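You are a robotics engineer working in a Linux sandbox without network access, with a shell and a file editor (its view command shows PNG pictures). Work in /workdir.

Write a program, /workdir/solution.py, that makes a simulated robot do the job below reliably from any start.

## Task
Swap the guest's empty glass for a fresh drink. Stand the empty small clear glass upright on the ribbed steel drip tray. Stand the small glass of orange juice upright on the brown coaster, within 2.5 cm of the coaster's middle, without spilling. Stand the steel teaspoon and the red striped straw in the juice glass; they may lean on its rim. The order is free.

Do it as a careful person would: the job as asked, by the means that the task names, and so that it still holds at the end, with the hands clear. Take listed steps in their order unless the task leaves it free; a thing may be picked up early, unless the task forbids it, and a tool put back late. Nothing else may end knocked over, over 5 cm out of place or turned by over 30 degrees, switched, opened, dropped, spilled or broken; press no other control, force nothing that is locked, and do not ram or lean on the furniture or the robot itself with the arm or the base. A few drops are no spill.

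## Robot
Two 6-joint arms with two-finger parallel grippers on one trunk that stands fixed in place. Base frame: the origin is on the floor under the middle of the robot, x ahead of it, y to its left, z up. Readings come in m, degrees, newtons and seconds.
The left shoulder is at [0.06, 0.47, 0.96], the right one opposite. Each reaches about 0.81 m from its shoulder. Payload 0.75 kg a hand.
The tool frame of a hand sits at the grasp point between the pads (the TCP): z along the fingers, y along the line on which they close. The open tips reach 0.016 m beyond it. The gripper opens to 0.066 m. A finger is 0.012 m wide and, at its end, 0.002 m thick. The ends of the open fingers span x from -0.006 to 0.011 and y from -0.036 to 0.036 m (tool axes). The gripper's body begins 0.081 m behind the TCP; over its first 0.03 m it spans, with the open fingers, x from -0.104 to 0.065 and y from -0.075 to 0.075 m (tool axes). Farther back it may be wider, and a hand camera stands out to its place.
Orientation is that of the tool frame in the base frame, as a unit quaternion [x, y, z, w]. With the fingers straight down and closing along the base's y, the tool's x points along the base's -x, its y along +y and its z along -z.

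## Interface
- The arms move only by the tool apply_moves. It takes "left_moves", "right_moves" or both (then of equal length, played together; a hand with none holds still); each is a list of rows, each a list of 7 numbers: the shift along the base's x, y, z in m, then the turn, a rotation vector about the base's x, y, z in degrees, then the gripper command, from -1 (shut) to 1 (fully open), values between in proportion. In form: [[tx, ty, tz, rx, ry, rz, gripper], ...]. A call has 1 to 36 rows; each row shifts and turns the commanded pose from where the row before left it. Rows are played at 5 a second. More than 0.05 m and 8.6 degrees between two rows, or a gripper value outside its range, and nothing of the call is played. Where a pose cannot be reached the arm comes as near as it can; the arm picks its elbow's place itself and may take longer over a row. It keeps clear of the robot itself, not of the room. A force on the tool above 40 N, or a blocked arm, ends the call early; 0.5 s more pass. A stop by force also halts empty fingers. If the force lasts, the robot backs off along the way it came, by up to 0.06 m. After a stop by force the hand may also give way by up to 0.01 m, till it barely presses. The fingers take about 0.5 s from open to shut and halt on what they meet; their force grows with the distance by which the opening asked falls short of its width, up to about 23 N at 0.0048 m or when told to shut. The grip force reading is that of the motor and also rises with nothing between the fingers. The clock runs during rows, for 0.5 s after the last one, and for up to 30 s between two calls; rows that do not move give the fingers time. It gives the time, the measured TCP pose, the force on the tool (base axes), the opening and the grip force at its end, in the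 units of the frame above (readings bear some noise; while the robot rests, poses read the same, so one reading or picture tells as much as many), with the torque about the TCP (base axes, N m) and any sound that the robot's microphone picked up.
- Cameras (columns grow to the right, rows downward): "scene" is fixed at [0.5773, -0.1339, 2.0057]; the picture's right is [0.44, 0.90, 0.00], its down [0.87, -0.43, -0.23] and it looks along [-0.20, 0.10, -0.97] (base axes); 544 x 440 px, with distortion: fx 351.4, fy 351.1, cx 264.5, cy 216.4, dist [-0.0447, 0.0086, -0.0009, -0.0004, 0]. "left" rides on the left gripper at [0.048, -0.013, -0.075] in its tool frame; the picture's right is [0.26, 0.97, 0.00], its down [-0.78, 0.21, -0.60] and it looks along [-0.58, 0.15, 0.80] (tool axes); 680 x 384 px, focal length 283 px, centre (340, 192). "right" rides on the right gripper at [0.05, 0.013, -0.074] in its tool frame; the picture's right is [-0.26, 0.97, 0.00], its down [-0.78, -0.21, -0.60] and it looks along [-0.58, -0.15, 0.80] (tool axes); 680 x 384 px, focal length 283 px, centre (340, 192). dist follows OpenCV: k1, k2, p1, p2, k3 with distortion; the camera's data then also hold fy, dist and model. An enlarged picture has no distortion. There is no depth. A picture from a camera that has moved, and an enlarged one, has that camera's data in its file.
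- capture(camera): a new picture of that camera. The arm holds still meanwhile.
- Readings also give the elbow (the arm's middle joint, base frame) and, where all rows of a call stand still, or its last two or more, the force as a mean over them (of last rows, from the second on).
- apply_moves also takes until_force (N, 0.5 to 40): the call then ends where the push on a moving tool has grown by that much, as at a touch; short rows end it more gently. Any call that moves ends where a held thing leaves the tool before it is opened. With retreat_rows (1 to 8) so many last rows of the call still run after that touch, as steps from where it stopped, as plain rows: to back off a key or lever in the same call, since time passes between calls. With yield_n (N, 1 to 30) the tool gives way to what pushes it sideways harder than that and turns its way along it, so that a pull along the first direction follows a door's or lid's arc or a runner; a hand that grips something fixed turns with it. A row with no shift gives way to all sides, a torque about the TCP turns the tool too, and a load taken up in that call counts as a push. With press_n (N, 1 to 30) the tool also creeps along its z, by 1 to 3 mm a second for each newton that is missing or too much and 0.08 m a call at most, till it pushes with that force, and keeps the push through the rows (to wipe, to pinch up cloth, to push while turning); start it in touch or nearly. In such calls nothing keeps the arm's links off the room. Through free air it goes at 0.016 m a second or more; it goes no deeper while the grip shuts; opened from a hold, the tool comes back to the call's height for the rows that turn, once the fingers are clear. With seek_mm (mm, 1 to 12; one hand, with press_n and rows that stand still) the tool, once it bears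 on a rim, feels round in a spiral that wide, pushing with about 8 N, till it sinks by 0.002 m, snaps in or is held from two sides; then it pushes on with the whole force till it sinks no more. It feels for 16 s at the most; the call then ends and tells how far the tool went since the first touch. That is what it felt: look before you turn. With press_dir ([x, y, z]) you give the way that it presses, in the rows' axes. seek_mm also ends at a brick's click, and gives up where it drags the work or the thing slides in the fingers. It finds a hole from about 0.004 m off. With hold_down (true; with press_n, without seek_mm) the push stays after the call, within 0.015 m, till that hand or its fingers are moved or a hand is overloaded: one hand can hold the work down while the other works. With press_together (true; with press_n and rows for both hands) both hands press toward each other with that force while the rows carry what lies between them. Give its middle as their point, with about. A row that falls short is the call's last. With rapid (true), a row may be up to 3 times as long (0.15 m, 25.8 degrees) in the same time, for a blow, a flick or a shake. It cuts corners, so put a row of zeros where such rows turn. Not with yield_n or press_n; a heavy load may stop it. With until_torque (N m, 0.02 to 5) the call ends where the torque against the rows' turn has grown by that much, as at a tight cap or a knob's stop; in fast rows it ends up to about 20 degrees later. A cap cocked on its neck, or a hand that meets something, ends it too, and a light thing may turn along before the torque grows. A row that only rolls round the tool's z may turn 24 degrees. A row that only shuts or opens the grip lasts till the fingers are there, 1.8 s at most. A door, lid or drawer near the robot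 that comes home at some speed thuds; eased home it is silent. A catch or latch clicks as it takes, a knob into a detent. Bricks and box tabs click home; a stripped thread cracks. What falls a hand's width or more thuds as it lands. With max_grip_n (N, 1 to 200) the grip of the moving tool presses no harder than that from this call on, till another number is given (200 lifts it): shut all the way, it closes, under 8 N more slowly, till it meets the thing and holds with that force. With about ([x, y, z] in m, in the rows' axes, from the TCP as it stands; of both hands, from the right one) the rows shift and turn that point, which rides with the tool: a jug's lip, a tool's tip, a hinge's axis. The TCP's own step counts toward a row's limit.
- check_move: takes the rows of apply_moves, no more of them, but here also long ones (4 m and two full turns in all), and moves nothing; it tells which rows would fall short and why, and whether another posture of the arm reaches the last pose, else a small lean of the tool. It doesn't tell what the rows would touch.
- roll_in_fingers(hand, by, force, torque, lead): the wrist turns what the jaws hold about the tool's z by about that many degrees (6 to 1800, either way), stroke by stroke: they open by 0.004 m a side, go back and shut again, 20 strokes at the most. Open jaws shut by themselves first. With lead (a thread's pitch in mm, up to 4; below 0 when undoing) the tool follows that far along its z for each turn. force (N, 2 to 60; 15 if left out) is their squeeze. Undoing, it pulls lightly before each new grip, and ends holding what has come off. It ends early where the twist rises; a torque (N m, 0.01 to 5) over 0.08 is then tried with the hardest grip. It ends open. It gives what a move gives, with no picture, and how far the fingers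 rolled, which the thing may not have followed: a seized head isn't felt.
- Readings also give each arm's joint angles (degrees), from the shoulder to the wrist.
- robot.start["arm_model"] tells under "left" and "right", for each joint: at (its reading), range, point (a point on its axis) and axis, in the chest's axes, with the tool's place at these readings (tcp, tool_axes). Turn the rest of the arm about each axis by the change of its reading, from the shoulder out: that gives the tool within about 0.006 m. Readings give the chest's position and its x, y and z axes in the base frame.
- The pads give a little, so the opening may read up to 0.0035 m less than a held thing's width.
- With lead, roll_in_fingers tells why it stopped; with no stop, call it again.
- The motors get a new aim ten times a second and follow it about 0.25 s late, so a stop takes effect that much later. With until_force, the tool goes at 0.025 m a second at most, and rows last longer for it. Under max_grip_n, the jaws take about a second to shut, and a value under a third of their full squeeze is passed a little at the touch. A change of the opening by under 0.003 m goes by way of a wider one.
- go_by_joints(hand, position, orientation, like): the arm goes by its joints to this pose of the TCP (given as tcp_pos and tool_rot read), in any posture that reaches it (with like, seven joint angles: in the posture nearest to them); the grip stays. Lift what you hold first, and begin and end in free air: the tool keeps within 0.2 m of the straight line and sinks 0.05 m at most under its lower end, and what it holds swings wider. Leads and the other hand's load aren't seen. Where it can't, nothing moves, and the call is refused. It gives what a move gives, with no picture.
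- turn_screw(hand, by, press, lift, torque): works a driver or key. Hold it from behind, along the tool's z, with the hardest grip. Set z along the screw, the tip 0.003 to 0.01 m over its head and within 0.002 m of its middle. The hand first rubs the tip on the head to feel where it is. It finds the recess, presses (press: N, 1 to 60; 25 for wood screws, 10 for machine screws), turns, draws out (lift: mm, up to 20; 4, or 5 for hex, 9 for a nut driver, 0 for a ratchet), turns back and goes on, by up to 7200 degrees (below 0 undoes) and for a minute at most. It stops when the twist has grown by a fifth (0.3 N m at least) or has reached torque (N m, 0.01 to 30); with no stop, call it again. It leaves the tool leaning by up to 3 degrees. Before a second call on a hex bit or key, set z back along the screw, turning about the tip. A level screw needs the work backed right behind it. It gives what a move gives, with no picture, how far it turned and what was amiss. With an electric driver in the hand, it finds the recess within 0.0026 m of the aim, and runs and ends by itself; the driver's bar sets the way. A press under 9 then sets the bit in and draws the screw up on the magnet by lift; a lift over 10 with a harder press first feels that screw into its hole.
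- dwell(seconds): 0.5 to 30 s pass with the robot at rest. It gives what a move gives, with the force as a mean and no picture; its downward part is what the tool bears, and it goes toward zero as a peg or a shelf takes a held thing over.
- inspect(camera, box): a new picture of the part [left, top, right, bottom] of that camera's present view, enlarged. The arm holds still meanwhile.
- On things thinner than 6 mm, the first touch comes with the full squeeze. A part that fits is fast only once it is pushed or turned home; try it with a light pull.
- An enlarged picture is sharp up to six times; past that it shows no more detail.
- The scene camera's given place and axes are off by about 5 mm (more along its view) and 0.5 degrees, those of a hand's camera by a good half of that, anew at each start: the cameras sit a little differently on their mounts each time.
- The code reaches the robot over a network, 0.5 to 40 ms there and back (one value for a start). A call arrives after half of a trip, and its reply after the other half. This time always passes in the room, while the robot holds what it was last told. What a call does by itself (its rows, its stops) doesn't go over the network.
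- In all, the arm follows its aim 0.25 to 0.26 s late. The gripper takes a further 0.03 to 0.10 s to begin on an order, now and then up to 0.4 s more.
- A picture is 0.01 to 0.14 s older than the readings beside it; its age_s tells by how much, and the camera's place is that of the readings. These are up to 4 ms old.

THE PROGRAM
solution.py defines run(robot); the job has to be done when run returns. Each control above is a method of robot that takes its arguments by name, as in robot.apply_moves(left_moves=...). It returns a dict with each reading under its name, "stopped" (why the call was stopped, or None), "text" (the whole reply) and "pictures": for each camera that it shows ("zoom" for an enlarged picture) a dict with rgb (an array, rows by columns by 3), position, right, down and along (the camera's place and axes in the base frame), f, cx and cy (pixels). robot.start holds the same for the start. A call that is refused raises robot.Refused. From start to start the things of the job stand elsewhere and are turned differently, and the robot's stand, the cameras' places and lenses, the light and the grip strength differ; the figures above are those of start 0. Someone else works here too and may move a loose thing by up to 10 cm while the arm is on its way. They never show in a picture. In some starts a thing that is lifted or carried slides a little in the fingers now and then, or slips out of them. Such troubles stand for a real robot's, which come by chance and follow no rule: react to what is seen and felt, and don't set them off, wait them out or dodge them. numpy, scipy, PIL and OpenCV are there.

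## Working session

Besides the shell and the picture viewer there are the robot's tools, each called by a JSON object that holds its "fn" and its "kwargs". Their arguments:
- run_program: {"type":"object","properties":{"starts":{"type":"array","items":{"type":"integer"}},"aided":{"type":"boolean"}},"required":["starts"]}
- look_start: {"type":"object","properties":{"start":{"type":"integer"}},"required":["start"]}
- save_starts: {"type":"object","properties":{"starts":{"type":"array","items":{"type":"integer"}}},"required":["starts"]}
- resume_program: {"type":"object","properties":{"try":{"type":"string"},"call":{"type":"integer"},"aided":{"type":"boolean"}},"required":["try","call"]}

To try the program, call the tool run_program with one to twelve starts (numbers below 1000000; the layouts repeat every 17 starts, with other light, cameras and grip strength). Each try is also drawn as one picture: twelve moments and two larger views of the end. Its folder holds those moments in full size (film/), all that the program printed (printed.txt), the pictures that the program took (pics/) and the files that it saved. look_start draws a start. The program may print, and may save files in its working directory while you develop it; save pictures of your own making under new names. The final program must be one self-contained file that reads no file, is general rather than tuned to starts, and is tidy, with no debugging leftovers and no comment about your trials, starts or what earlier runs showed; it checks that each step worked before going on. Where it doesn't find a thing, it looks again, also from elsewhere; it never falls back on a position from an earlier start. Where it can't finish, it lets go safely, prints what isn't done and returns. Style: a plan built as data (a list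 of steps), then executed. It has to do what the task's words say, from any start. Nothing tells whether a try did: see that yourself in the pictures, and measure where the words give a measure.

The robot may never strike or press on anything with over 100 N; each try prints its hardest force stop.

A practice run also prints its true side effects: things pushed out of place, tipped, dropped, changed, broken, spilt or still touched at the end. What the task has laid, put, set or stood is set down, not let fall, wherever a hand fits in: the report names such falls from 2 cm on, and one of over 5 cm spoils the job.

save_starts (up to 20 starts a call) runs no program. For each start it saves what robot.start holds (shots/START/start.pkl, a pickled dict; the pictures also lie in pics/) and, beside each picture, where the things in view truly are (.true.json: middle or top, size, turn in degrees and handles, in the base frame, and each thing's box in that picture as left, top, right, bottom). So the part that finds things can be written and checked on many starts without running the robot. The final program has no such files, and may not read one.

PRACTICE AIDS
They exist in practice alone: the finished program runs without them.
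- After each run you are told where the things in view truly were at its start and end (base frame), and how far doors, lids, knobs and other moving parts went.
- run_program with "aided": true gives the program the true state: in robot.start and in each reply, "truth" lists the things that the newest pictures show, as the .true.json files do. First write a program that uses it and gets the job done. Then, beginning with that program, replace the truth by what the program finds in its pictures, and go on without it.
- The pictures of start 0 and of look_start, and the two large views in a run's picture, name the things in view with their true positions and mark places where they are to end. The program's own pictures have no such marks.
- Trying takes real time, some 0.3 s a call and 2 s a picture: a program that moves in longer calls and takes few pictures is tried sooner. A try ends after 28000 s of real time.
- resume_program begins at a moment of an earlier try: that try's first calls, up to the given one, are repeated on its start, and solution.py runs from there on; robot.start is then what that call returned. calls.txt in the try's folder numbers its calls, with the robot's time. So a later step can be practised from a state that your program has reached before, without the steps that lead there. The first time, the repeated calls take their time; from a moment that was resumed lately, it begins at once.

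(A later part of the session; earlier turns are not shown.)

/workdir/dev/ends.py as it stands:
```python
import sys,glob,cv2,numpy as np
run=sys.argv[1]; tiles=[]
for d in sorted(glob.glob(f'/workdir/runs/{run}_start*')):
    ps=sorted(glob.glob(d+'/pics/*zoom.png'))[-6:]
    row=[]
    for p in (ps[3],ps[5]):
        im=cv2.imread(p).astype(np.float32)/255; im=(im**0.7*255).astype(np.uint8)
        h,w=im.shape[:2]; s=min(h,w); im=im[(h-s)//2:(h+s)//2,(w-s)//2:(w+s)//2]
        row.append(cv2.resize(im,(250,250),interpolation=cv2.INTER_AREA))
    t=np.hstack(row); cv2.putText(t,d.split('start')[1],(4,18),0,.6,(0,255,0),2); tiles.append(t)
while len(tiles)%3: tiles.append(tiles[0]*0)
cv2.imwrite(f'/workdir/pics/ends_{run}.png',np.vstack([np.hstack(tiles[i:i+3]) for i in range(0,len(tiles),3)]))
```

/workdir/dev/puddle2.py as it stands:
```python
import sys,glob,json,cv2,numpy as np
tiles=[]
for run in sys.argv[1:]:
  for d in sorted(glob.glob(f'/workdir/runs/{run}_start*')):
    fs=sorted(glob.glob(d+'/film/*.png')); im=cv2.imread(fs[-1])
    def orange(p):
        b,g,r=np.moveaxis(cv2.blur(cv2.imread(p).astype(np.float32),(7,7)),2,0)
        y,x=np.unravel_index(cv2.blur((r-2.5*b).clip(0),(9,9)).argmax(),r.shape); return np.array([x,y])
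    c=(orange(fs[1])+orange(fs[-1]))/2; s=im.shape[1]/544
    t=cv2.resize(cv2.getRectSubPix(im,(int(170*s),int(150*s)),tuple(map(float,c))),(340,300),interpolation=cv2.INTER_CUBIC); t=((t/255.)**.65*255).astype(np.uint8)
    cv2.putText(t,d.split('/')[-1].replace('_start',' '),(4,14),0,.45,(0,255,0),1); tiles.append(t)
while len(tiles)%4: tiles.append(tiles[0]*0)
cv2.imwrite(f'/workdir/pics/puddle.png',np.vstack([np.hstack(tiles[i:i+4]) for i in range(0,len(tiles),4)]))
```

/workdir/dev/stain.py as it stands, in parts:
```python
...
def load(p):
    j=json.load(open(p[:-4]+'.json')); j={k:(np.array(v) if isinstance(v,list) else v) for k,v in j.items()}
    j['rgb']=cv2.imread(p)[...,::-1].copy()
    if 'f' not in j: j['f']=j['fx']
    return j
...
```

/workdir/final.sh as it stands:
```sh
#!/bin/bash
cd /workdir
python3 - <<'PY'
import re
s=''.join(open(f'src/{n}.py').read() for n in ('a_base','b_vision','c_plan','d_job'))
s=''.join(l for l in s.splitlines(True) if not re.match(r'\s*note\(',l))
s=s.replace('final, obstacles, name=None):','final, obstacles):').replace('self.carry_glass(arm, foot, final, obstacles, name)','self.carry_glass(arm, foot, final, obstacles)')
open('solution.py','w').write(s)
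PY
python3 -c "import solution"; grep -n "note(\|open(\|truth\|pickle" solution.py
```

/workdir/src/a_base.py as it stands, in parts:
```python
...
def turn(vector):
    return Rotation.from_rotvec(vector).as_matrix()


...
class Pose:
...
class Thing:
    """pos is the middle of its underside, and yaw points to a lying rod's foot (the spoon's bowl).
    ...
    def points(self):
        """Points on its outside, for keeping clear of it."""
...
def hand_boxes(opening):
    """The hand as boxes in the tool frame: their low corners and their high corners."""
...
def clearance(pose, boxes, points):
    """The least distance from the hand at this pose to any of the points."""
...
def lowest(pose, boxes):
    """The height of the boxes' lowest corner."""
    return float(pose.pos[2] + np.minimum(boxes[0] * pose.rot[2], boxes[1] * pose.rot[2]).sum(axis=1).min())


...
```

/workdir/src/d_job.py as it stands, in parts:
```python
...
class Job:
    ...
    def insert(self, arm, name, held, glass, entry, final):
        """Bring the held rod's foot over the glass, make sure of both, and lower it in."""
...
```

```bash
cd /workdir; python3 - <<'EOF'
import pickle,numpy as np,sys
sys.path.insert(0,'.'); import solution as S
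from scipy.spatial.transform import Rotation as R
L=pickle.load(open('runs/049_start2027/log.pkl','rb'))
for i in list(range(60,70))+list(range(108,120)):
    n,k,r=L[i]
    t=[t for t in r.get('truth',[]) if 'tray' in t['name'] and 'centre' in t]
    g=[t for t in r.get('truth',[]) if t['name']=='small glass' and 'centre' in t and t['centre'][1]>.3]
    print(i,n,r.get('time'),[(x['centre'],x['yaw']) for x in t+g],r.get('sound'),r.get('stopped'))
n,k,r=L[116]; p0=L[115][2]
pose=S.Pose(np.array(p0['left_tcp_pos']),R.from_quat(p0['left_tool_rot']).as_matrix())
pts=S.Thing('empty',np.array([.518,.373,.911])).points(); boxes=S.hand_boxes(.04)
for row in k['left_moves']:
    pose=S.Pose(pose.pos+row[:3],S.turn(np.radians(row[3:6]))@pose.rot)
    print(pose.pos.round(3),round(S.clearance(pose,boxes,pts),3),round(S.lowest(pose,boxes),3))
EOF
```

```text
60 apply_moves 72.1 [([0.525, 0.368, 0.905], 152.0), ([0.518, 0.373, 0.954], -70.0)] None None
61 apply_moves 72.8 [([0.525, 0.368, 0.905], 152.0), ([0.518, 0.373, 0.954], -70.0)] None None
62 apply_moves 73.6 [([0.525, 0.368, 0.905], 152.0), ([0.518, 0.373, 0.954], -70.0)] None None
63 apply_moves 74.3 [([0.525, 0.368, 0.905], 152.0), ([0.518, 0.373, 0.954], -70.0)] None None
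64 apply_moves 75.5 [([0.525, 0.368, 0.905], 152.0), ([0.518, 0.373, 0.954], -70.0)] None None
65 apply_moves 76.8 [([0.525, 0.368, 0.905], 152.0), ([0.518, 0.373, 0.954], -70.0)] None None
66 apply_moves 78.0 [([0.525, 0.368, 0.905], 152.0), ([0.518, 0.373, 0.954], -70.0)] None None
67 apply_moves 79.7 [([0.525, 0.368, 0.905], 152.0), ([0.518, 0.373, 0.954], -70.0)] None None
68 apply_moves 82.9 [([0.525, 0.368, 0.905], 152.0), ([0.518, 0.373, 0.954], -70.0)] None None
69 inspect None [([0.525, 0.368, 0.905], 152.0), ([0.518, 0.373, 0.954], -70.0)] None None
108 apply_moves 129.3 [([0.525, 0.368, 0.905], 152.0), ([0.518, 0.373, 0.954], -70.0)] None None
109 apply_moves 130.1 [([0.525, 0.368, 0.905], 152.0), ([0.518, 0.373, 0.954], -70.0)] None None
110 apply_moves 131.4 [([0.525, 0.368, 0.905], 152.0), ([0.518, 0.373, 0.954], -70.0)] None None
111 apply_moves 132.1 [([0.525, 0.368, 0.905], 152.0), ([0.518, 0.373, 0.954], -70.0)] None None
112 apply_moves 133.4 [([0.525, 0.368, 0.905], 152.0), ([0.518, 0.373, 0.954], -70.0)] None None
113 apply_moves 134.6 [([0.525, 0.368, 0.905], 152.0), ([0.518, 0.373, 0.954], -70.0)] None None
114 apply_moves 135.8 [([0.525, 0.368, 0.905], 152.0), ([0.518, 0.373, 0.954], -70.0)] None None
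115 apply_moves 137.5 [([0.525, 0.368, 0.905], 152.0), ([0.518, 0.373, 0.954], -70.0)] None None
116 apply_moves 141.7 [([0.525, 0.368, 0.905], 152.0), ([0.546, 0.386, 0.954], -70.0)] None None
117 inspect None [([0.525, 0.368, 0.905], 152.0), ([0.546, 0.386, 0.954], -70.0)] None None
118 inspect None [([0.525, 0.368, 0.905], 152.0), ([0.546, 0.386, 0.954], -70.0)] None None
119 inspect None [([0.525, 0.368, 0.905], 152.0), ([0.546, 0.386, 0.954], -70.0)] None None
[0.462 0.212 1.018] 0.068 0.996
[0.468 0.255 1.039] 0.056 1.017
[0.471 0.283 1.043] 0.047 1.022
[0.473 0.312 1.047] 0.034 1.026
[0.471 0.346 1.052] 0.036 1.031
[0.469 0.381 1.057] 0.044 1.036
[0.459 0.417 1.063] 0.059 1.042
[0.45  0.453 1.069] 0.075 1.049
[0.433 0.486 1.075] 0.1 1.055
[0.416 0.519 1.081] 0.1 1.061
[0.395 0.545 1.087] 0.1 1.067
[0.374 0.571 1.093] 0.1 1.074
[0.352 0.59  1.098] 0.1 1.079
[0.329 0.608 1.103] 0.1 1.085
[0.31  0.619 1.108] 0.1 1.09
[0.291 0.629 1.112] 0.1 1.094
[0.262 0.64  1.118] 0.1 1.101
[0.262 0.64  1.118] 0.1 1.101
```

```bash
cd /workdir; ./final.sh; cp solution.py /tmp/solution_050.py; rm -rf /tmp/src_050; cp -r src /tmp/src_050; awk 'length>120' solution.py | wc -l; python3 -m pyflakes solution.py 2>&1 | head; grep -n "#" solution.py; tail -50 solution.py
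```

```text
0
python3.13: No module named pyflakes
21:# The counter and the things on it (m).
33:# The arms: shoulder to elbow, elbow to wrist, wrist to TCP (m).
53:# ---------------------------------------------------------------- geometry
212:# ---------------------------------------------------------------- the arms
371:# ---------------------------------------------------------------- seeing
764:# ---------------------------------------------------------------- planning
1006:# ---------------------------------------------------------------- the job
1030:    # ------------------------------------------------------------ knowing
1163:    # ------------------------------------------------------------ moving
1223:    # ------------------------------------------------------------ the glasses
1281:    # ------------------------------------------------------------ the spoon and the straw
1360:# ---------------------------------------------------------------- the plan
        arm.line(final, speed=0.03, free=False)
        arm.grip(0.024)
        arm.line(final.backed(0.035), speed=0.05)
        self.park(arm)


# ---------------------------------------------------------------- the plan

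@dataclass(frozen=True)
class Step:
    text: str
    thing: str
    place: str
    do: callable
    holds: callable


PLAN = [
    Step("stand the empty glass on the drip tray", "empty", "tray", Job.stand_glass, Job.stands_on),
    Step("stand the juice on the coaster", "juice", "coaster", Job.stand_glass, Job.stands_on),
    Step("stand the teaspoon in the juice", "spoon", "juice", Job.stand_rod, Job.stands_in),
    Step("stand the straw in the juice", "straw", "juice", Job.stand_rod, Job.stands_in),
]
ATTEMPTS = 12


def attempt(job, step):
    """Try the step once. Tells whether it could be begun."""
    try:
        step.do(job, step.thing, step.place)
    except Trouble as trouble:
        print(f"{step.text}: {trouble}")
        return not isinstance(trouble, Blocked)
    return True


def run(robot):
    job, attempts = Job(robot), dict.fromkeys(PLAN, 0)
    while True:
        job.clear_hands()
        job.look()
        open_steps = [step for step in PLAN if not step.holds(job, step.thing, step.place)]
        begun = next((step for step in open_steps if attempts[step] < ATTEMPTS and attempt(job, step)), None)
        if begun is None:
            break
        attempts[begun] += 1
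    undone = [step.text for step in open_steps]
    if job.spilt():
        undone.append("serve the juice without spilling")
    print("\n".join(f"not done: {text}" for text in undone) or "all done")
```

{"fn": "run_program", "kwargs": {"starts": [2028,2029,2030,2031,2032,2033,2034,2035,2036,2037,2038,2039]}}

```text
start 2028: the program ran to its end; ended at 283 s after 233 calls; force stops 0; side effects: none; picture: runs/050_start2028/film.png
truly, at the start (base frame, m): small glass middle [0.46, -0.014, 0.949], turned -90.0 degrees; steel drip tray middle [0.612, 0.231, 0.905], turned 88.0 degrees; small glass middle [0.577, -0.159, 0.943], turned 12.0 degrees; coaster middle [0.46, -0.014, 0.903], turned -90.0 degrees; teaspoon middle [0.541, -0.301, 0.907], turned 173.0 degrees; small glass top [0.577, -0.159, 0.908], turned 12.0 degrees; paper straw middle [0.594, -0.365, 0.903], turned -2.0 degrees
truly, at the end (base frame, m): small glass middle [0.614, 0.244, 0.954], turned -70.0 degrees; steel drip tray middle [0.612, 0.231, 0.905], turned 88.0 degrees; small glass middle [0.456, -0.003, 0.949], turned 31.0 degrees; coaster middle [0.461, -0.014, 0.903], turned -90.0 degrees; teaspoon middle [0.461, 0.015, 0.971], turned -122.0 degrees; small glass top [0.456, -0.003, 0.914], turned 31.0 degrees; paper straw middle [0.437, 0.005, 1.003], turned -24.0 degrees
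all done

start 2029: the program ran to its end; ended at 249 s after 197 calls; force stops 0; side effects: none; picture: runs/050_start2029/film.png
truly, at the start (base frame, m): small glass middle [0.46, 0.093, 0.949], turned -90.0 degrees; steel drip tray middle [0.487, 0.337, 0.905], turned -114.0 degrees; small glass middle [0.416, -0.064, 0.943], turned -106.0 degrees; coaster middle [0.46, 0.093, 0.903], turned -90.0 degrees; teaspoon middle [0.517, -0.194, 0.907], turned 34.0 degrees; small glass top [0.416, -0.064, 0.908], turned -106.0 degrees; paper straw middle [0.511, -0.33, 0.903], turned 24.0 degrees
truly, at the end (base frame, m): small glass middle [0.475, 0.338, 0.954], turned -95.0 degrees; steel drip tray middle [0.487, 0.337, 0.905], turned -114.0 degrees; small glass middle [0.455, 0.108, 0.949], turned -134.0 degrees; coaster middle [0.461, 0.093, 0.903], turned -90.0 degrees; teaspoon middle [0.472, 0.106, 0.971], turned 158.0 degrees; small glass top [0.455, 0.108, 0.914], turned -134.0 degrees; paper straw middle [0.46, 0.071, 0.998], turned 113.0 degrees
all done

start 2030: the program ran to its end; ended at 293 s after 230 calls; force stops 0; side effects: none; picture: runs/050_start2030/film.png
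truly, at the start (base frame, m): small glass middle [0.41, 0.021, 0.949], turned -90.0 degrees; steel drip tray middle [0.429, 0.212, 0.905], turned 2.0 degrees; small glass middle [0.391, -0.158, 0.943], turned -67.0 degrees; coaster middle [0.41, 0.021, 0.903], turned -90.0 degrees; teaspoon middle [0.56, -0.218, 0.907], turned -123.0 degrees; small glass top [0.391, -0.158, 0.908], turned -67.0 degrees; paper straw middle [0.541, -0.324, 0.903], turned 173.0 degrees
truly, at the end (base frame, m): small glass middle [0.438, 0.205, 0.954], turned -82.0 degrees; steel drip tray middle [0.429, 0.212, 0.905], turned 2.0 degrees; small glass middle [0.414, 0.017, 0.949], turned -70.0 degrees; coaster middle [0.411, 0.022, 0.903], turned -90.0 degrees; teaspoon middle [0.424, 0.031, 0.971], turned -108.0 degrees; small glass top [0.414, 0.017, 0.914], turned -70.0 degrees; paper straw middle [0.381, 0.04, 1.001], turned 134.0 degrees
all done

start 2031: the program ran to its end; ended at 354 s after 269 calls; force stops 0; side effects: none; picture: runs/050_start2031/film.png
truly, at the start (base frame, m): small glass middle [0.41, -0.003, 0.949], turned -90.0 degrees; steel drip tray middle [0.464, 0.318, 0.905], turned 148.0 degrees; small glass middle [0.387, -0.23, 0.943], turned 146.0 degrees; coaster middle [0.41, -0.003, 0.903], turned -90.0 degrees; teaspoon middle [0.573, -0.197, 0.907], turned 140.0 degrees; paper straw middle [0.569, -0.413, 0.903], turned -14.0 degrees
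truly, at the end (base frame, m): small glass middle [0.466, 0.305, 0.954], turned -84.0 degrees; steel drip tray middle [0.464, 0.318, 0.905], turned 148.0 degrees; small glass middle [0.405, -0.004, 0.949], turned 176.0 degrees; coaster middle [0.411, -0.003, 0.903], turned -90.0 degrees; teaspoon middle [0.42, 0.002, 0.97], turned -156.0 degrees; small glass top [0.405, -0.004, 0.914], turned 176.0 degrees; paper straw middle [0.44, -0.021, 1.0], turned 166.0 degrees
stand the teaspoon in the juice: the spoon has moved
all done

start 2032: the program ran to its end; ended at 257 s after 198 calls; force stops 0; side effects: none; picture: runs/050_start2032/film.png
truly, at the start (base frame, m): small glass middle [0.41, 0.178, 0.949], turned -90.0 degrees; steel drip tray middle [0.574, 0.415, 0.905], turned 147.0 degrees; small glass middle [0.54, 0.093, 0.943], turned -54.0 degrees; coaster middle [0.41, 0.178, 0.903], turned -90.0 degrees; teaspoon middle [0.514, -0.061, 0.907], turned -42.0 degrees; small glass top [0.54, 0.093, 0.908], turned -54.0 degrees; paper straw middle [0.504, -0.187, 0.903], turned 6.0 degrees
truly, at the end (base frame, m): small glass middle [0.584, 0.415, 0.954], turned -49.0 degrees; steel drip tray middle [0.574, 0.415, 0.905], turned 147.0 degrees; small glass middle [0.411, 0.181, 0.949], turned -82.0 degrees; coaster middle [0.411, 0.178, 0.903], turned -90.0 degrees; teaspoon middle [0.403, 0.164, 0.971], turned 88.0 degrees; small glass top [0.411, 0.181, 0.914], turned -82.0 degrees; paper straw middle [0.387, 0.169, 1.0], turned 24.0 degrees
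all done

start 2033: the program ran to its end; ended at 335 s after 262 calls; force stops 0; side effects: none; picture: runs/050_start2033/film.png
truly, at the start (base frame, m): small glass middle [0.585, 0.14, 0.949], turned -90.0 degrees; steel drip tray middle [0.603, 0.42, 0.905], turned 153.0 degrees; small glass middle [0.469, -0.084, 0.943], turned 70.0 degrees; coaster middle [0.585, 0.14, 0.903], turned -90.0 degrees; teaspoon middle [0.64, -0.144, 0.907], turned -157.0 degrees; small glass top [0.469, -0.084, 0.908], turned 70.0 degrees; paper straw middle [0.592, -0.286, 0.903], turned -128.0 degrees
truly, at the end (base frame, m): small glass middle [0.603, 0.419, 0.954], turned -27.0 degrees; steel drip tray middle [0.603, 0.42, 0.905], turned 153.0 degrees; small glass middle [0.581, 0.146, 0.949], turned 126.0 degrees; coaster middle [0.585, 0.14, 0.903], turned -90.0 degrees; teaspoon middle [0.59, 0.161, 0.971], turned -137.0 degrees; small glass top [0.581, 0.146, 0.914], turned 126.0 degrees; paper straw middle [0.548, 0.161, 0.997], turned -44.0 degrees
all done

start 2034: the program ran to its end; ended at 351 s after 276 calls; force stops 0; side effects: none; picture: runs/050_start2034/film.png
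truly, at the start (base frame, m): small glass middle [0.46, 0.249, 0.949], turned -90.0 degrees; steel drip tray middle [0.607, 0.442, 0.905], turned -154.0 degrees; small glass middle [0.588, 0.089, 0.943], turned -5.0 degrees; coaster middle [0.46, 0.249, 0.903], turned -90.0 degrees; teaspoon middle [0.539, -0.075, 0.907], turned -105.0 degrees; small glass top [0.588, 0.089, 0.908], turned -5.0 degrees; paper straw middle [0.534, -0.227, 0.903], turned 5.0 degrees
truly, at the end (base frame, m): small glass middle [0.6, 0.437, 0.954], turned -45.0 degrees; steel drip tray middle [0.607, 0.442, 0.905], turned -154.0 degrees; small glass middle [0.47, 0.236, 0.949], turned -11.0 degrees; coaster middle [0.46, 0.25, 0.903], turned -90.0 degrees; teaspoon middle [0.486, 0.226, 0.971], turned 124.0 degrees; small glass top [0.47, 0.236, 0.914], turned -11.0 degrees; paper straw middle [0.495, 0.253, 1.0], turned 34.0 degrees
all done

start 2035: the program ran to its end; ended at 360 s after 264 calls; force stops 0; side effects: none; picture: runs/050_start2035/film.png
truly, at the start (base frame, m): small glass middle [0.375, 0.14, 0.949], turned -90.0 degrees; steel drip tray middle [0.519, 0.295, 0.905], turned 84.0 degrees; small glass middle [0.498, -0.028, 0.943], turned -159.0 degrees; coaster middle [0.375, 0.14, 0.903], turned -90.0 degrees; teaspoon middle [0.528, -0.139, 0.907], turned 163.0 degrees; small glass top [0.498, -0.028, 0.908], turned -159.0 degrees; paper straw middle [0.53, -0.272, 0.903], turned -144.0 degrees
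truly, at the end (base frame, m): small glass middle [0.511, 0.285, 0.954], turned -70.0 degrees; steel drip tray middle [0.519, 0.295, 0.905], turned 84.0 degrees; small glass middle [0.372, 0.137, 0.949], turned -128.0 degrees; coaster middle [0.375, 0.14, 0.903], turned -90.0 degrees; teaspoon middle [0.388, 0.13, 0.97], turned 146.0 degrees; small glass top [0.372, 0.137, 0.914], turned -128.0 degrees; paper straw middle [0.367, 0.1, 0.999], turned -79.0 degrees
stand the teaspoon in the juice: the spoon has moved
all done

start 2036: the program ran to its end; ended at 262 s after 200 calls; force stops 0; side effects: none; picture: runs/050_start2036/film.png
truly, at the start (base frame, m): small glass middle [0.46, -0.045, 0.949], turned -90.0 degrees; steel drip tray middle [0.459, 0.134, 0.905], turned -174.0 degrees; small glass middle [0.558, -0.133, 0.943], turned -99.0 degrees; coaster middle [0.46, -0.045, 0.903], turned -90.0 degrees; teaspoon middle [0.487, -0.323, 0.907], turned 10.0 degrees; small glass top [0.558, -0.133, 0.908], turned -99.0 degrees; paper straw middle [0.588, -0.468, 0.903], turned 17.0 degrees
truly, at the end (base frame, m): small glass middle [0.467, 0.123, 0.954], turned -72.0 degrees; steel drip tray middle [0.459, 0.134, 0.905], turned -174.0 degrees; small glass middle [0.465, -0.049, 0.949], turned -83.0 degrees; coaster middle [0.459, -0.045, 0.903], turned -90.0 degrees; teaspoon middle [0.485, -0.046, 0.972], turned -148.0 degrees; small glass top [0.465, -0.049, 0.914], turned -83.0 degrees; paper straw middle [0.486, -0.076, 0.995], turned 136.0 degrees
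all done

start 2037: the program ran to its end; ended at 250 s after 194 calls; force stops 0; side effects: none; picture: runs/050_start2037/film.png
truly, at the start (base frame, m): small glass middle [0.41, -0.03, 0.949], turned -90.0 degrees; steel drip tray middle [0.519, 0.247, 0.905], turned -135.0 degrees; small glass middle [0.515, -0.129, 0.943], turned -145.0 degrees; coaster middle [0.41, -0.03, 0.903], turned -90.0 degrees; teaspoon middle [0.472, -0.323, 0.907], turned 7.0 degrees; small glass top [0.515, -0.129, 0.908], turned -145.0 degrees; paper straw middle [0.585, -0.411, 0.903], turned 6.0 degrees
truly, at the end (base frame, m): small glass middle [0.512, 0.233, 0.954], turned -76.0 degrees; steel drip tray middle [0.519, 0.247, 0.905], turned -135.0 degrees; small glass middle [0.408, -0.033, 0.949], turned -134.0 degrees; coaster middle [0.41, -0.029, 0.903], turned -90.0 degrees; teaspoon middle [0.426, -0.03, 0.971], turned -153.0 degrees; small glass top [0.408, -0.033, 0.914], turned -134.0 degrees; paper straw middle [0.416, -0.066, 0.995], turned 112.0 degrees
all done

start 2038: the program ran to its end; ended at 236 s after 188 calls; force stops 0; side effects: none; picture: runs/050_start2038/film.png
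truly, at the start (base frame, m): small glass middle [0.46, -0.006, 0.949], turned -90.0 degrees; steel drip tray middle [0.473, 0.198, 0.905], turned -171.0 degrees; small glass middle [0.501, -0.133, 0.943], turned 121.0 degrees; coaster middle [0.46, -0.006, 0.903], turned -90.0 degrees; teaspoon middle [0.569, -0.286, 0.907], turned -13.0 degrees; small glass top [0.501, -0.133, 0.908], turned 121.0 degrees; paper straw middle [0.551, -0.407, 0.903], turned -48.0 degrees
truly, at the end (base frame, m): small glass middle [0.461, 0.192, 0.954], turned -96.0 degrees; steel drip tray middle [0.473, 0.198, 0.905], turned -171.0 degrees; small glass middle [0.463, -0.008, 0.949], turned 159.0 degrees; coaster middle [0.461, -0.005, 0.903], turned -90.0 degrees; teaspoon middle [0.462, 0.01, 0.971], turned -98.0 degrees; paper straw middle [0.428, -0.005, 0.996], turned -17.0 degrees
all done

start 2039: the program ran to its end; ended at 255 s after 194 calls; force stops 0; side effects: none; picture: runs/050_start2039/film.png
truly, at the start (base frame, m): small glass middle [0.46, 0.135, 0.949], turned -90.0 degrees; steel drip tray middle [0.547, 0.433, 0.905], turned -178.0 degrees; small glass middle [0.426, 0.012, 0.943], turned 52.0 degrees; coaster middle [0.46, 0.135, 0.903], turned -90.0 degrees; teaspoon middle [0.528, -0.073, 0.907], turned 2.0 degrees; small glass top [0.426, 0.012, 0.908], turned 52.0 degrees; paper straw middle [0.508, -0.354, 0.903], turned -138.0 degrees
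truly, at the end (base frame, m): small glass middle [0.563, 0.434, 0.954], turned -47.0 degrees; steel drip tray middle [0.547, 0.433, 0.905], turned -178.0 degrees; small glass middle [0.458, 0.137, 0.949], turned 87.0 degrees; coaster middle [0.46, 0.135, 0.903], turned -90.0 degrees; teaspoon middle [0.44, 0.127, 0.971], turned 56.0 degrees; small glass top [0.458, 0.137, 0.914], turned 87.0 degrees; paper straw middle [0.423, 0.131, 0.995], turned -178.0 degrees
all done
```

```bash
cd /workdir; python3 dev/ends.py 050; python3 dev/puddle2.py 050; cmp solution.py /tmp/solution_050.py && cmp solution.py runs/050_start2039/solution.py && echo same
```

```text
same
```

View /workdir/pics/ends_050.png

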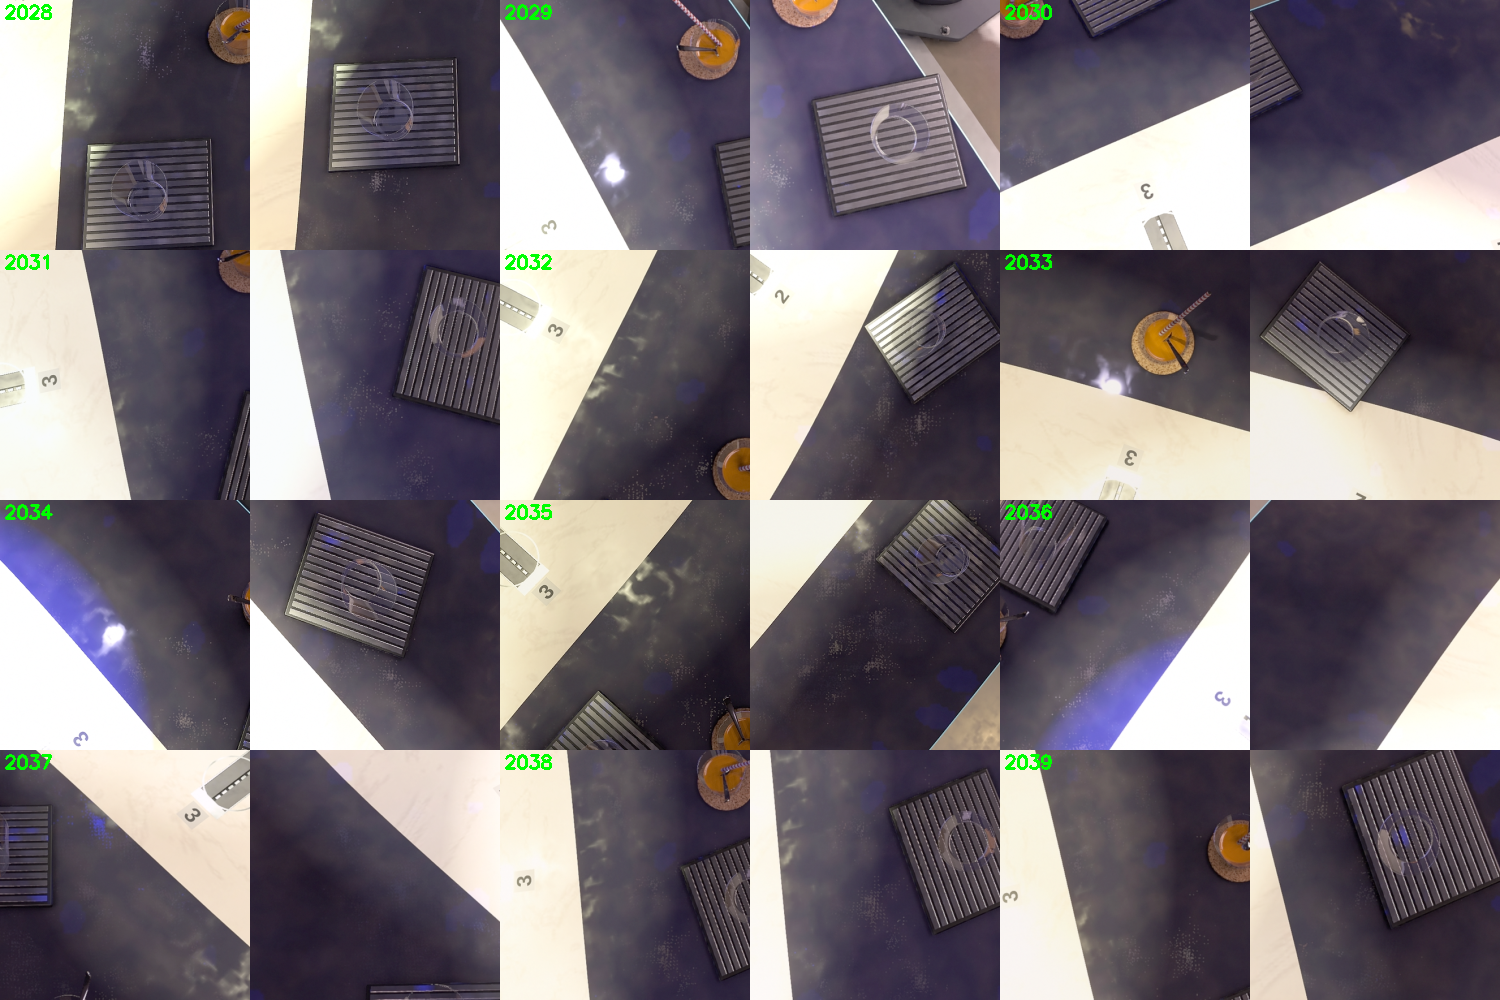

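View /workdir/pics/puddle.png

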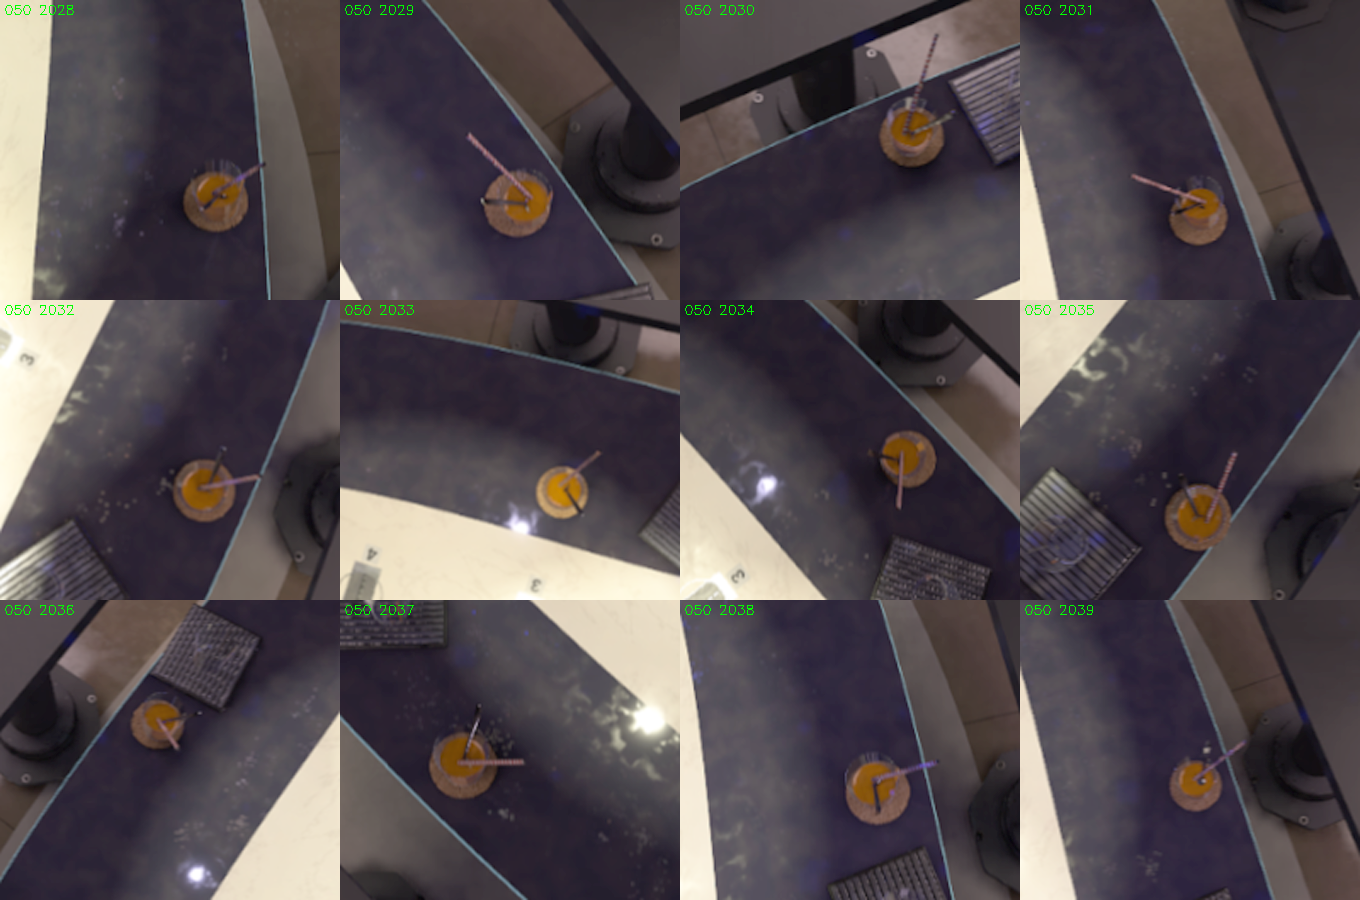

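```bash
cd /workdir; cat dev/ends.py
```

```text
import sys,glob,cv2,numpy as np
run=sys.argv[1]; tiles=[]
for d in sorted(glob.glob(f'/workdir/runs/{run}_start*')):
    ps=sorted(glob.glob(d+'/pics/*zoom.png'))[-6:]
    row=[]
    for p in (ps[3],ps[5]):
        im=cv2.imread(p).astype(np.float32)/255; im=(im**0.7*255).astype(np.uint8)
        h,w=im.shape[:2]; s=min(h,w); im=im[(h-s)//2:(h+s)//2,(w-s)//2:(w+s)//2]
        row.append(cv2.resize(im,(250,250),interpolation=cv2.INTER_AREA))
    t=np.hstack(row); cv2.putText(t,d.split('start')[1],(4,18),0,.6,(0,255,0),2); tiles.append(t)
while len(tiles)%3: tiles.append(tiles[0]*0)
cv2.imwrite(f'/workdir/pics/ends_{run}.png',np.vstack([np.hstack(tiles[i:i+3]) for i in range(0,len(tiles),3)]))
```

{"fn": "run_program", "kwargs": {"starts": [2040,2041,2042,2043,2044,2045,2046,2047,2048,2049,2050,2051]}}

```text
start 2040: the program ran to its end; ended at 318 s after 225 calls; force stops 0; side effects: none; picture: runs/051_start2040/film.png
truly, at the start (base frame, m): small glass middle [0.499, 0.14, 0.949], turned -90.0 degrees; steel drip tray middle [0.404, 0.347, 0.905], turned -178.0 degrees; small glass middle [0.466, 0.025, 0.943], turned -66.0 degrees; coaster middle [0.499, 0.14, 0.903], turned -90.0 degrees; teaspoon middle [0.51, -0.19, 0.907], turned -96.0 degrees; small glass top [0.466, 0.025, 0.908], turned -66.0 degrees; paper straw middle [0.68, -0.281, 0.903], turned 139.0 degrees
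truly, at the end (base frame, m): small glass middle [0.407, 0.351, 0.954], turned -115.0 degrees; steel drip tray middle [0.404, 0.347, 0.905], turned -178.0 degrees; small glass middle [0.491, 0.139, 0.949], turned -61.0 degrees; coaster middle [0.499, 0.141, 0.903], turned -90.0 degrees; teaspoon middle [0.473, 0.128, 0.971], turned 55.0 degrees; small glass top [0.491, 0.139, 0.914], turned -61.0 degrees; paper straw middle [0.458, 0.127, 0.995], turned -167.0 degrees
all done

start 2041: the program ran to its end; ended at 413 s after 314 calls; force stops 0; side effects: none; picture: runs/051_start2041/film.png
truly, at the start (base frame, m): small glass middle [0.46, 0.144, 0.949], turned -90.0 degrees; steel drip tray middle [0.614, 0.279, 0.905], turned -174.0 degrees; small glass middle [0.435, -0.067, 0.943], turned -152.0 degrees; coaster middle [0.46, 0.144, 0.903], turned -90.0 degrees; teaspoon middle [0.596, -0.103, 0.907], turned -151.0 degrees; small glass top [0.435, -0.067, 0.908], turned -152.0 degrees; paper straw middle [0.529, -0.282, 0.903], turned -118.0 degrees
truly, at the end (base frame, m): small glass middle [0.597, 0.278, 0.954], turned -60.0 degrees; steel drip tray middle [0.614, 0.279, 0.905], turned -174.0 degrees; small glass middle [0.46, 0.136, 0.949], turned -129.0 degrees; coaster middle [0.46, 0.144, 0.903], turned -90.0 degrees; teaspoon middle [0.466, 0.12, 0.97], turned 96.0 degrees; small glass top [0.46, 0.136, 0.914], turned -129.0 degrees; paper straw middle [0.439, 0.106, 0.997], turned -110.0 degrees
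stand the teaspoon in the juice: the right arm stopped: stopped in row 10 (right hand): the held thing left the tool; the commanded pose is now the measured one
all done

start 2042: the program ran to its end; ended at 287 s after 228 calls; force stops 0; side effects: none; picture: runs/051_start2042/film.png
truly, at the start (base frame, m): small glass middle [0.46, 0.256, 0.949], turned -90.0 degrees; steel drip tray middle [0.552, 0.464, 0.905], turned 44.0 degrees; small glass middle [0.516, 0.079, 0.943], turned -47.0 degrees; coaster middle [0.46, 0.256, 0.903], turned -90.0 degrees; teaspoon middle [0.5, -0.014, 0.907], turned 0.0 degrees; small glass top [0.516, 0.079, 0.908], turned -47.0 degrees; paper straw middle [0.552, -0.2, 0.903], turned 51.0 degrees
truly, at the end (base frame, m): small glass middle [0.539, 0.452, 0.954], turned -66.0 degrees; steel drip tray middle [0.552, 0.464, 0.905], turned 44.0 degrees; small glass middle [0.456, 0.254, 0.949], turned -28.0 degrees; coaster middle [0.461, 0.255, 0.903], turned -90.0 degrees; teaspoon middle [0.467, 0.241, 0.97], turned 130.0 degrees; small glass top [0.456, 0.254, 0.914], turned -28.0 degrees; paper straw middle [0.495, 0.255, 1.0], turned -10.0 degrees
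all done

start 2043: the program ran to its end; ended at 313 s after 258 calls; force stops 0; side effects: none; picture: runs/051_start2043/film.png
truly, at the start (base frame, m): small glass middle [0.41, 0.264, 0.949], turned -90.0 degrees; steel drip tray middle [0.449, 0.495, 0.905], turned 136.0 degrees; small glass middle [0.395, 0.162, 0.943], turned -106.0 degrees; coaster middle [0.41, 0.264, 0.903], turned -90.0 degrees; teaspoon middle [0.472, -0.003, 0.907], turned 37.0 degrees; small glass top [0.395, 0.162, 0.908], turned -106.0 degrees; paper straw middle [0.495, -0.137, 0.903], turned -5.0 degrees
truly, at the end (base frame, m): small glass middle [0.458, 0.491, 0.954], turned -52.0 degrees; steel drip tray middle [0.449, 0.495, 0.905], turned 136.0 degrees; small glass middle [0.418, 0.267, 0.949], turned -90.0 degrees; coaster middle [0.412, 0.263, 0.903], turned -90.0 degrees; teaspoon middle [0.432, 0.258, 0.971], turned 138.0 degrees; small glass top [0.418, 0.267, 0.914], turned -90.0 degrees; paper straw middle [0.435, 0.281, 1.002], turned -141.0 degrees
all done

start 2044: the program ran to its end; ended at 352 s after 270 calls; force stops 0; side effects: none; picture: runs/051_start2044/film.png
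truly, at the start (base frame, m): small glass middle [0.46, 0.156, 0.949], turned -90.0 degrees; steel drip tray middle [0.525, 0.368, 0.905], turned 152.0 degrees; small glass middle [0.418, -0.017, 0.943], turned -60.0 degrees; coaster middle [0.46, 0.156, 0.903], turned -90.0 degrees; teaspoon middle [0.544, -0.14, 0.907], turned 137.0 degrees; small glass top [0.418, -0.017, 0.908], turned -60.0 degrees; paper straw middle [0.557, -0.302, 0.903], turned -44.0 degrees
truly, at the end (base frame, m): small glass middle [0.507, 0.369, 0.954], turned -69.0 degrees; steel drip tray middle [0.525, 0.368, 0.905], turned 152.0 degrees; small glass middle [0.456, 0.152, 0.949], turned -38.0 degrees; coaster middle [0.46, 0.156, 0.903], turned -90.0 degrees; teaspoon middle [0.474, 0.157, 0.971], turned 173.0 degrees; small glass top [0.456, 0.152, 0.914], turned -38.0 degrees; paper straw middle [0.429, 0.175, 0.996], turned 126.0 degrees
all done

start 2045: the program ran to its end; ended at 310 s after 235 calls; force stops 0; side effects: none; picture: runs/051_start2045/film.png
truly, at the start (base frame, m): small glass middle [0.46, -0.014, 0.949], turned -90.0 degrees; steel drip tray middle [0.612, 0.231, 0.905], turned 88.0 degrees; small glass middle [0.577, -0.159, 0.943], turned 12.0 degrees; coaster middle [0.46, -0.014, 0.903], turned -90.0 degrees; teaspoon middle [0.541, -0.301, 0.907], turned 173.0 degrees; small glass top [0.577, -0.159, 0.908], turned 12.0 degrees; paper straw middle [0.594, -0.365, 0.903], turned -2.0 degrees
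truly, at the end (base frame, m): small glass middle [0.606, 0.217, 0.954], turned -71.0 degrees; steel drip tray middle [0.612, 0.231, 0.905], turned 88.0 degrees; small glass middle [0.457, -0.024, 0.949], turned 26.0 degrees; coaster middle [0.461, -0.014, 0.903], turned -90.0 degrees; teaspoon middle [0.476, -0.022, 0.971], turned -154.0 degrees; small glass top [0.457, -0.024, 0.914], turned 26.0 degrees; paper straw middle [0.481, -0.052, 0.997], turned 139.0 degrees
all done

start 2046: the program ran to its end; ended at 264 s after 199 calls; force stops 0; side effects: none; picture: runs/051_start2046/film.png
truly, at the start (base frame, m): small glass middle [0.46, 0.093, 0.949], turned -90.0 degrees; steel drip tray middle [0.487, 0.337, 0.905], turned -114.0 degrees; small glass middle [0.416, -0.064, 0.943], turned -106.0 degrees; coaster middle [0.46, 0.093, 0.903], turned -90.0 degrees; teaspoon middle [0.517, -0.194, 0.907], turned 34.0 degrees; small glass top [0.416, -0.064, 0.908], turned -106.0 degrees; paper straw middle [0.511, -0.33, 0.903], turned 24.0 degrees
truly, at the end (base frame, m): small glass middle [0.491, 0.358, 0.954], turned -97.0 degrees; steel drip tray middle [0.487, 0.337, 0.905], turned -114.0 degrees; small glass middle [0.469, 0.1, 0.949], turned -115.0 degrees; coaster middle [0.46, 0.093, 0.903], turned -90.0 degrees; teaspoon middle [0.482, 0.091, 0.97], turned 147.0 degrees; small glass top [0.469, 0.1, 0.914], turned -115.0 degrees; paper straw middle [0.474, 0.064, 0.998], turned 115.0 degrees
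all done

start 2047: the program ran to its end; ended at 278 s after 228 calls; force stops 0; side effects: none; picture: runs/051_start2047/film.png
truly, at the start (base frame, m): small glass middle [0.41, 0.021, 0.949], turned -90.0 degrees; steel drip tray middle [0.429, 0.212, 0.905], turned 2.0 degrees; small glass middle [0.391, -0.158, 0.943], turned -67.0 degrees; coaster middle [0.41, 0.021, 0.903], turned -90.0 degrees; teaspoon middle [0.56, -0.218, 0.907], turned -123.0 degrees; small glass top [0.391, -0.158, 0.908], turned -67.0 degrees; paper straw middle [0.541, -0.324, 0.903], turned 173.0 degrees
truly, at the end (base frame, m): small glass middle [0.443, 0.21, 0.954], turned -62.0 degrees; steel drip tray middle [0.429, 0.212, 0.905], turned 2.0 degrees; small glass middle [0.421, 0.026, 0.949], turned -56.0 degrees; coaster middle [0.41, 0.021, 0.903], turned -90.0 degrees; teaspoon middle [0.423, 0.042, 0.97], turned -92.0 degrees; small glass top [0.421, 0.026, 0.914], turned -56.0 degrees; paper straw middle [0.388, 0.047, 1.0], turned 133.0 degrees
all done

start 2048: the program ran to its end; ended at 306 s after 230 calls; force stops 0; side effects: none; picture: runs/051_start2048/film.png
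truly, at the start (base frame, m): small glass middle [0.41, -0.003, 0.949], turned -90.0 degrees; steel drip tray middle [0.464, 0.318, 0.905], turned 148.0 degrees; small glass middle [0.387, -0.23, 0.943], turned 147.0 degrees; coaster middle [0.41, -0.003, 0.903], turned -90.0 degrees; teaspoon middle [0.573, -0.197, 0.907], turned 140.0 degrees; small glass top [0.387, -0.23, 0.908], turned 147.0 degrees; paper straw middle [0.569, -0.413, 0.903], turned -14.0 degrees
truly, at the end (base frame, m): small glass middle [0.474, 0.303, 0.954], turned -73.0 degrees; steel drip tray middle [0.464, 0.318, 0.905], turned 148.0 degrees; small glass middle [0.411, -0.008, 0.949], turned 171.0 degrees; coaster middle [0.411, -0.003, 0.903], turned -90.0 degrees; teaspoon middle [0.429, -0.006, 0.971], turned -156.0 degrees; small glass top [0.411, -0.008, 0.914], turned 171.0 degrees; paper straw middle [0.432, -0.036, 0.996], turned 138.0 degrees
all done

start 2049: the program ran to its end; ended at 281 s after 211 calls; force stops 0; side effects: none; picture: runs/051_start2049/film.png
truly, at the start (base frame, m): small glass middle [0.41, 0.178, 0.949], turned -90.0 degrees; steel drip tray middle [0.574, 0.415, 0.905], turned 147.0 degrees; small glass middle [0.54, 0.093, 0.943], turned -54.0 degrees; coaster middle [0.41, 0.178, 0.903], turned -90.0 degrees; teaspoon middle [0.514, -0.061, 0.907], turned -42.0 degrees; small glass top [0.54, 0.093, 0.908], turned -54.0 degrees; paper straw middle [0.504, -0.187, 0.903], turned 6.0 degrees
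truly, at the end (base frame, m): small glass middle [0.573, 0.424, 0.954], turned -54.0 degrees; steel drip tray middle [0.574, 0.415, 0.905], turned 147.0 degrees; small glass middle [0.413, 0.179, 0.949], turned -68.0 degrees; coaster middle [0.41, 0.177, 0.903], turned -90.0 degrees; teaspoon middle [0.41, 0.16, 0.971], turned 103.0 degrees; small glass top [0.413, 0.179, 0.914], turned -68.0 degrees; paper straw middle [0.39, 0.167, 1.001], turned 24.0 degrees
stand the teaspoon in the juice: the spoon has moved
all done

start 2050: the program ran to its end; ended at 383 s after 307 calls; force stops 0; side effects: none; picture: runs/051_start2050/film.png
truly, at the start (base frame, m): small glass middle [0.585, 0.14, 0.949], turned -90.0 degrees; steel drip tray middle [0.603, 0.42, 0.905], turned 153.0 degrees; small glass middle [0.469, -0.084, 0.943], turned 70.0 degrees; coaster middle [0.585, 0.14, 0.903], turned -90.0 degrees; teaspoon middle [0.64, -0.144, 0.907], turned -157.0 degrees; small glass top [0.469, -0.084, 0.908], turned 70.0 degrees; paper straw middle [0.592, -0.286, 0.903], turned -128.0 degrees
truly, at the end (base frame, m): small glass middle [0.616, 0.417, 0.954], turned -42.0 degrees; steel drip tray middle [0.603, 0.42, 0.905], turned 153.0 degrees; small glass middle [0.601, 0.134, 0.949], turned 93.0 degrees; coaster middle [0.585, 0.14, 0.903], turned -90.0 degrees; teaspoon middle [0.613, 0.15, 0.972], turned -155.0 degrees; small glass top [0.601, 0.134, 0.914], turned 93.0 degrees; paper straw middle [0.602, 0.162, 0.998], turned -92.0 degrees
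stand the empty glass on the drip tray: the empty has moved
all done

start 2051: the program ran to its end; ended at 357 s after 272 calls; force stops 0; side effects: none; picture: runs/051_start2051/film.png
truly, at the start (base frame, m): small glass middle [0.46, 0.249, 0.949], turned -90.0 degrees; steel drip tray middle [0.607, 0.442, 0.905], turned -154.0 degrees; small glass middle [0.588, 0.089, 0.943], turned -5.0 degrees; coaster middle [0.46, 0.249, 0.903], turned -90.0 degrees; teaspoon middle [0.539, -0.075, 0.907], turned -105.0 degrees; small glass top [0.588, 0.089, 0.908], turned -5.0 degrees; paper straw middle [0.534, -0.227, 0.903], turned 5.0 degrees
truly, at the end (base frame, m): small glass middle [0.599, 0.44, 0.954], turned -62.0 degrees; steel drip tray middle [0.607, 0.442, 0.905], turned -154.0 degrees; small glass middle [0.456, 0.247, 0.949], turned 22.0 degrees; coaster middle [0.462, 0.249, 0.903], turned -90.0 degrees; teaspoon middle [0.47, 0.234, 0.972], turned 117.0 degrees; small glass top [0.456, 0.247, 0.914], turned 22.0 degrees; paper straw middle [0.484, 0.266, 0.995], turned 27.0 degrees
all done
```

```bash
cd /workdir; sed -i 's/\[-6:\]/[-18:-12]/' dev/ends.py; python3 dev/ends.py 050; python3 dev/ends.py 051; python3 dev/puddle2.py 051
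```

```text
(no output)
```

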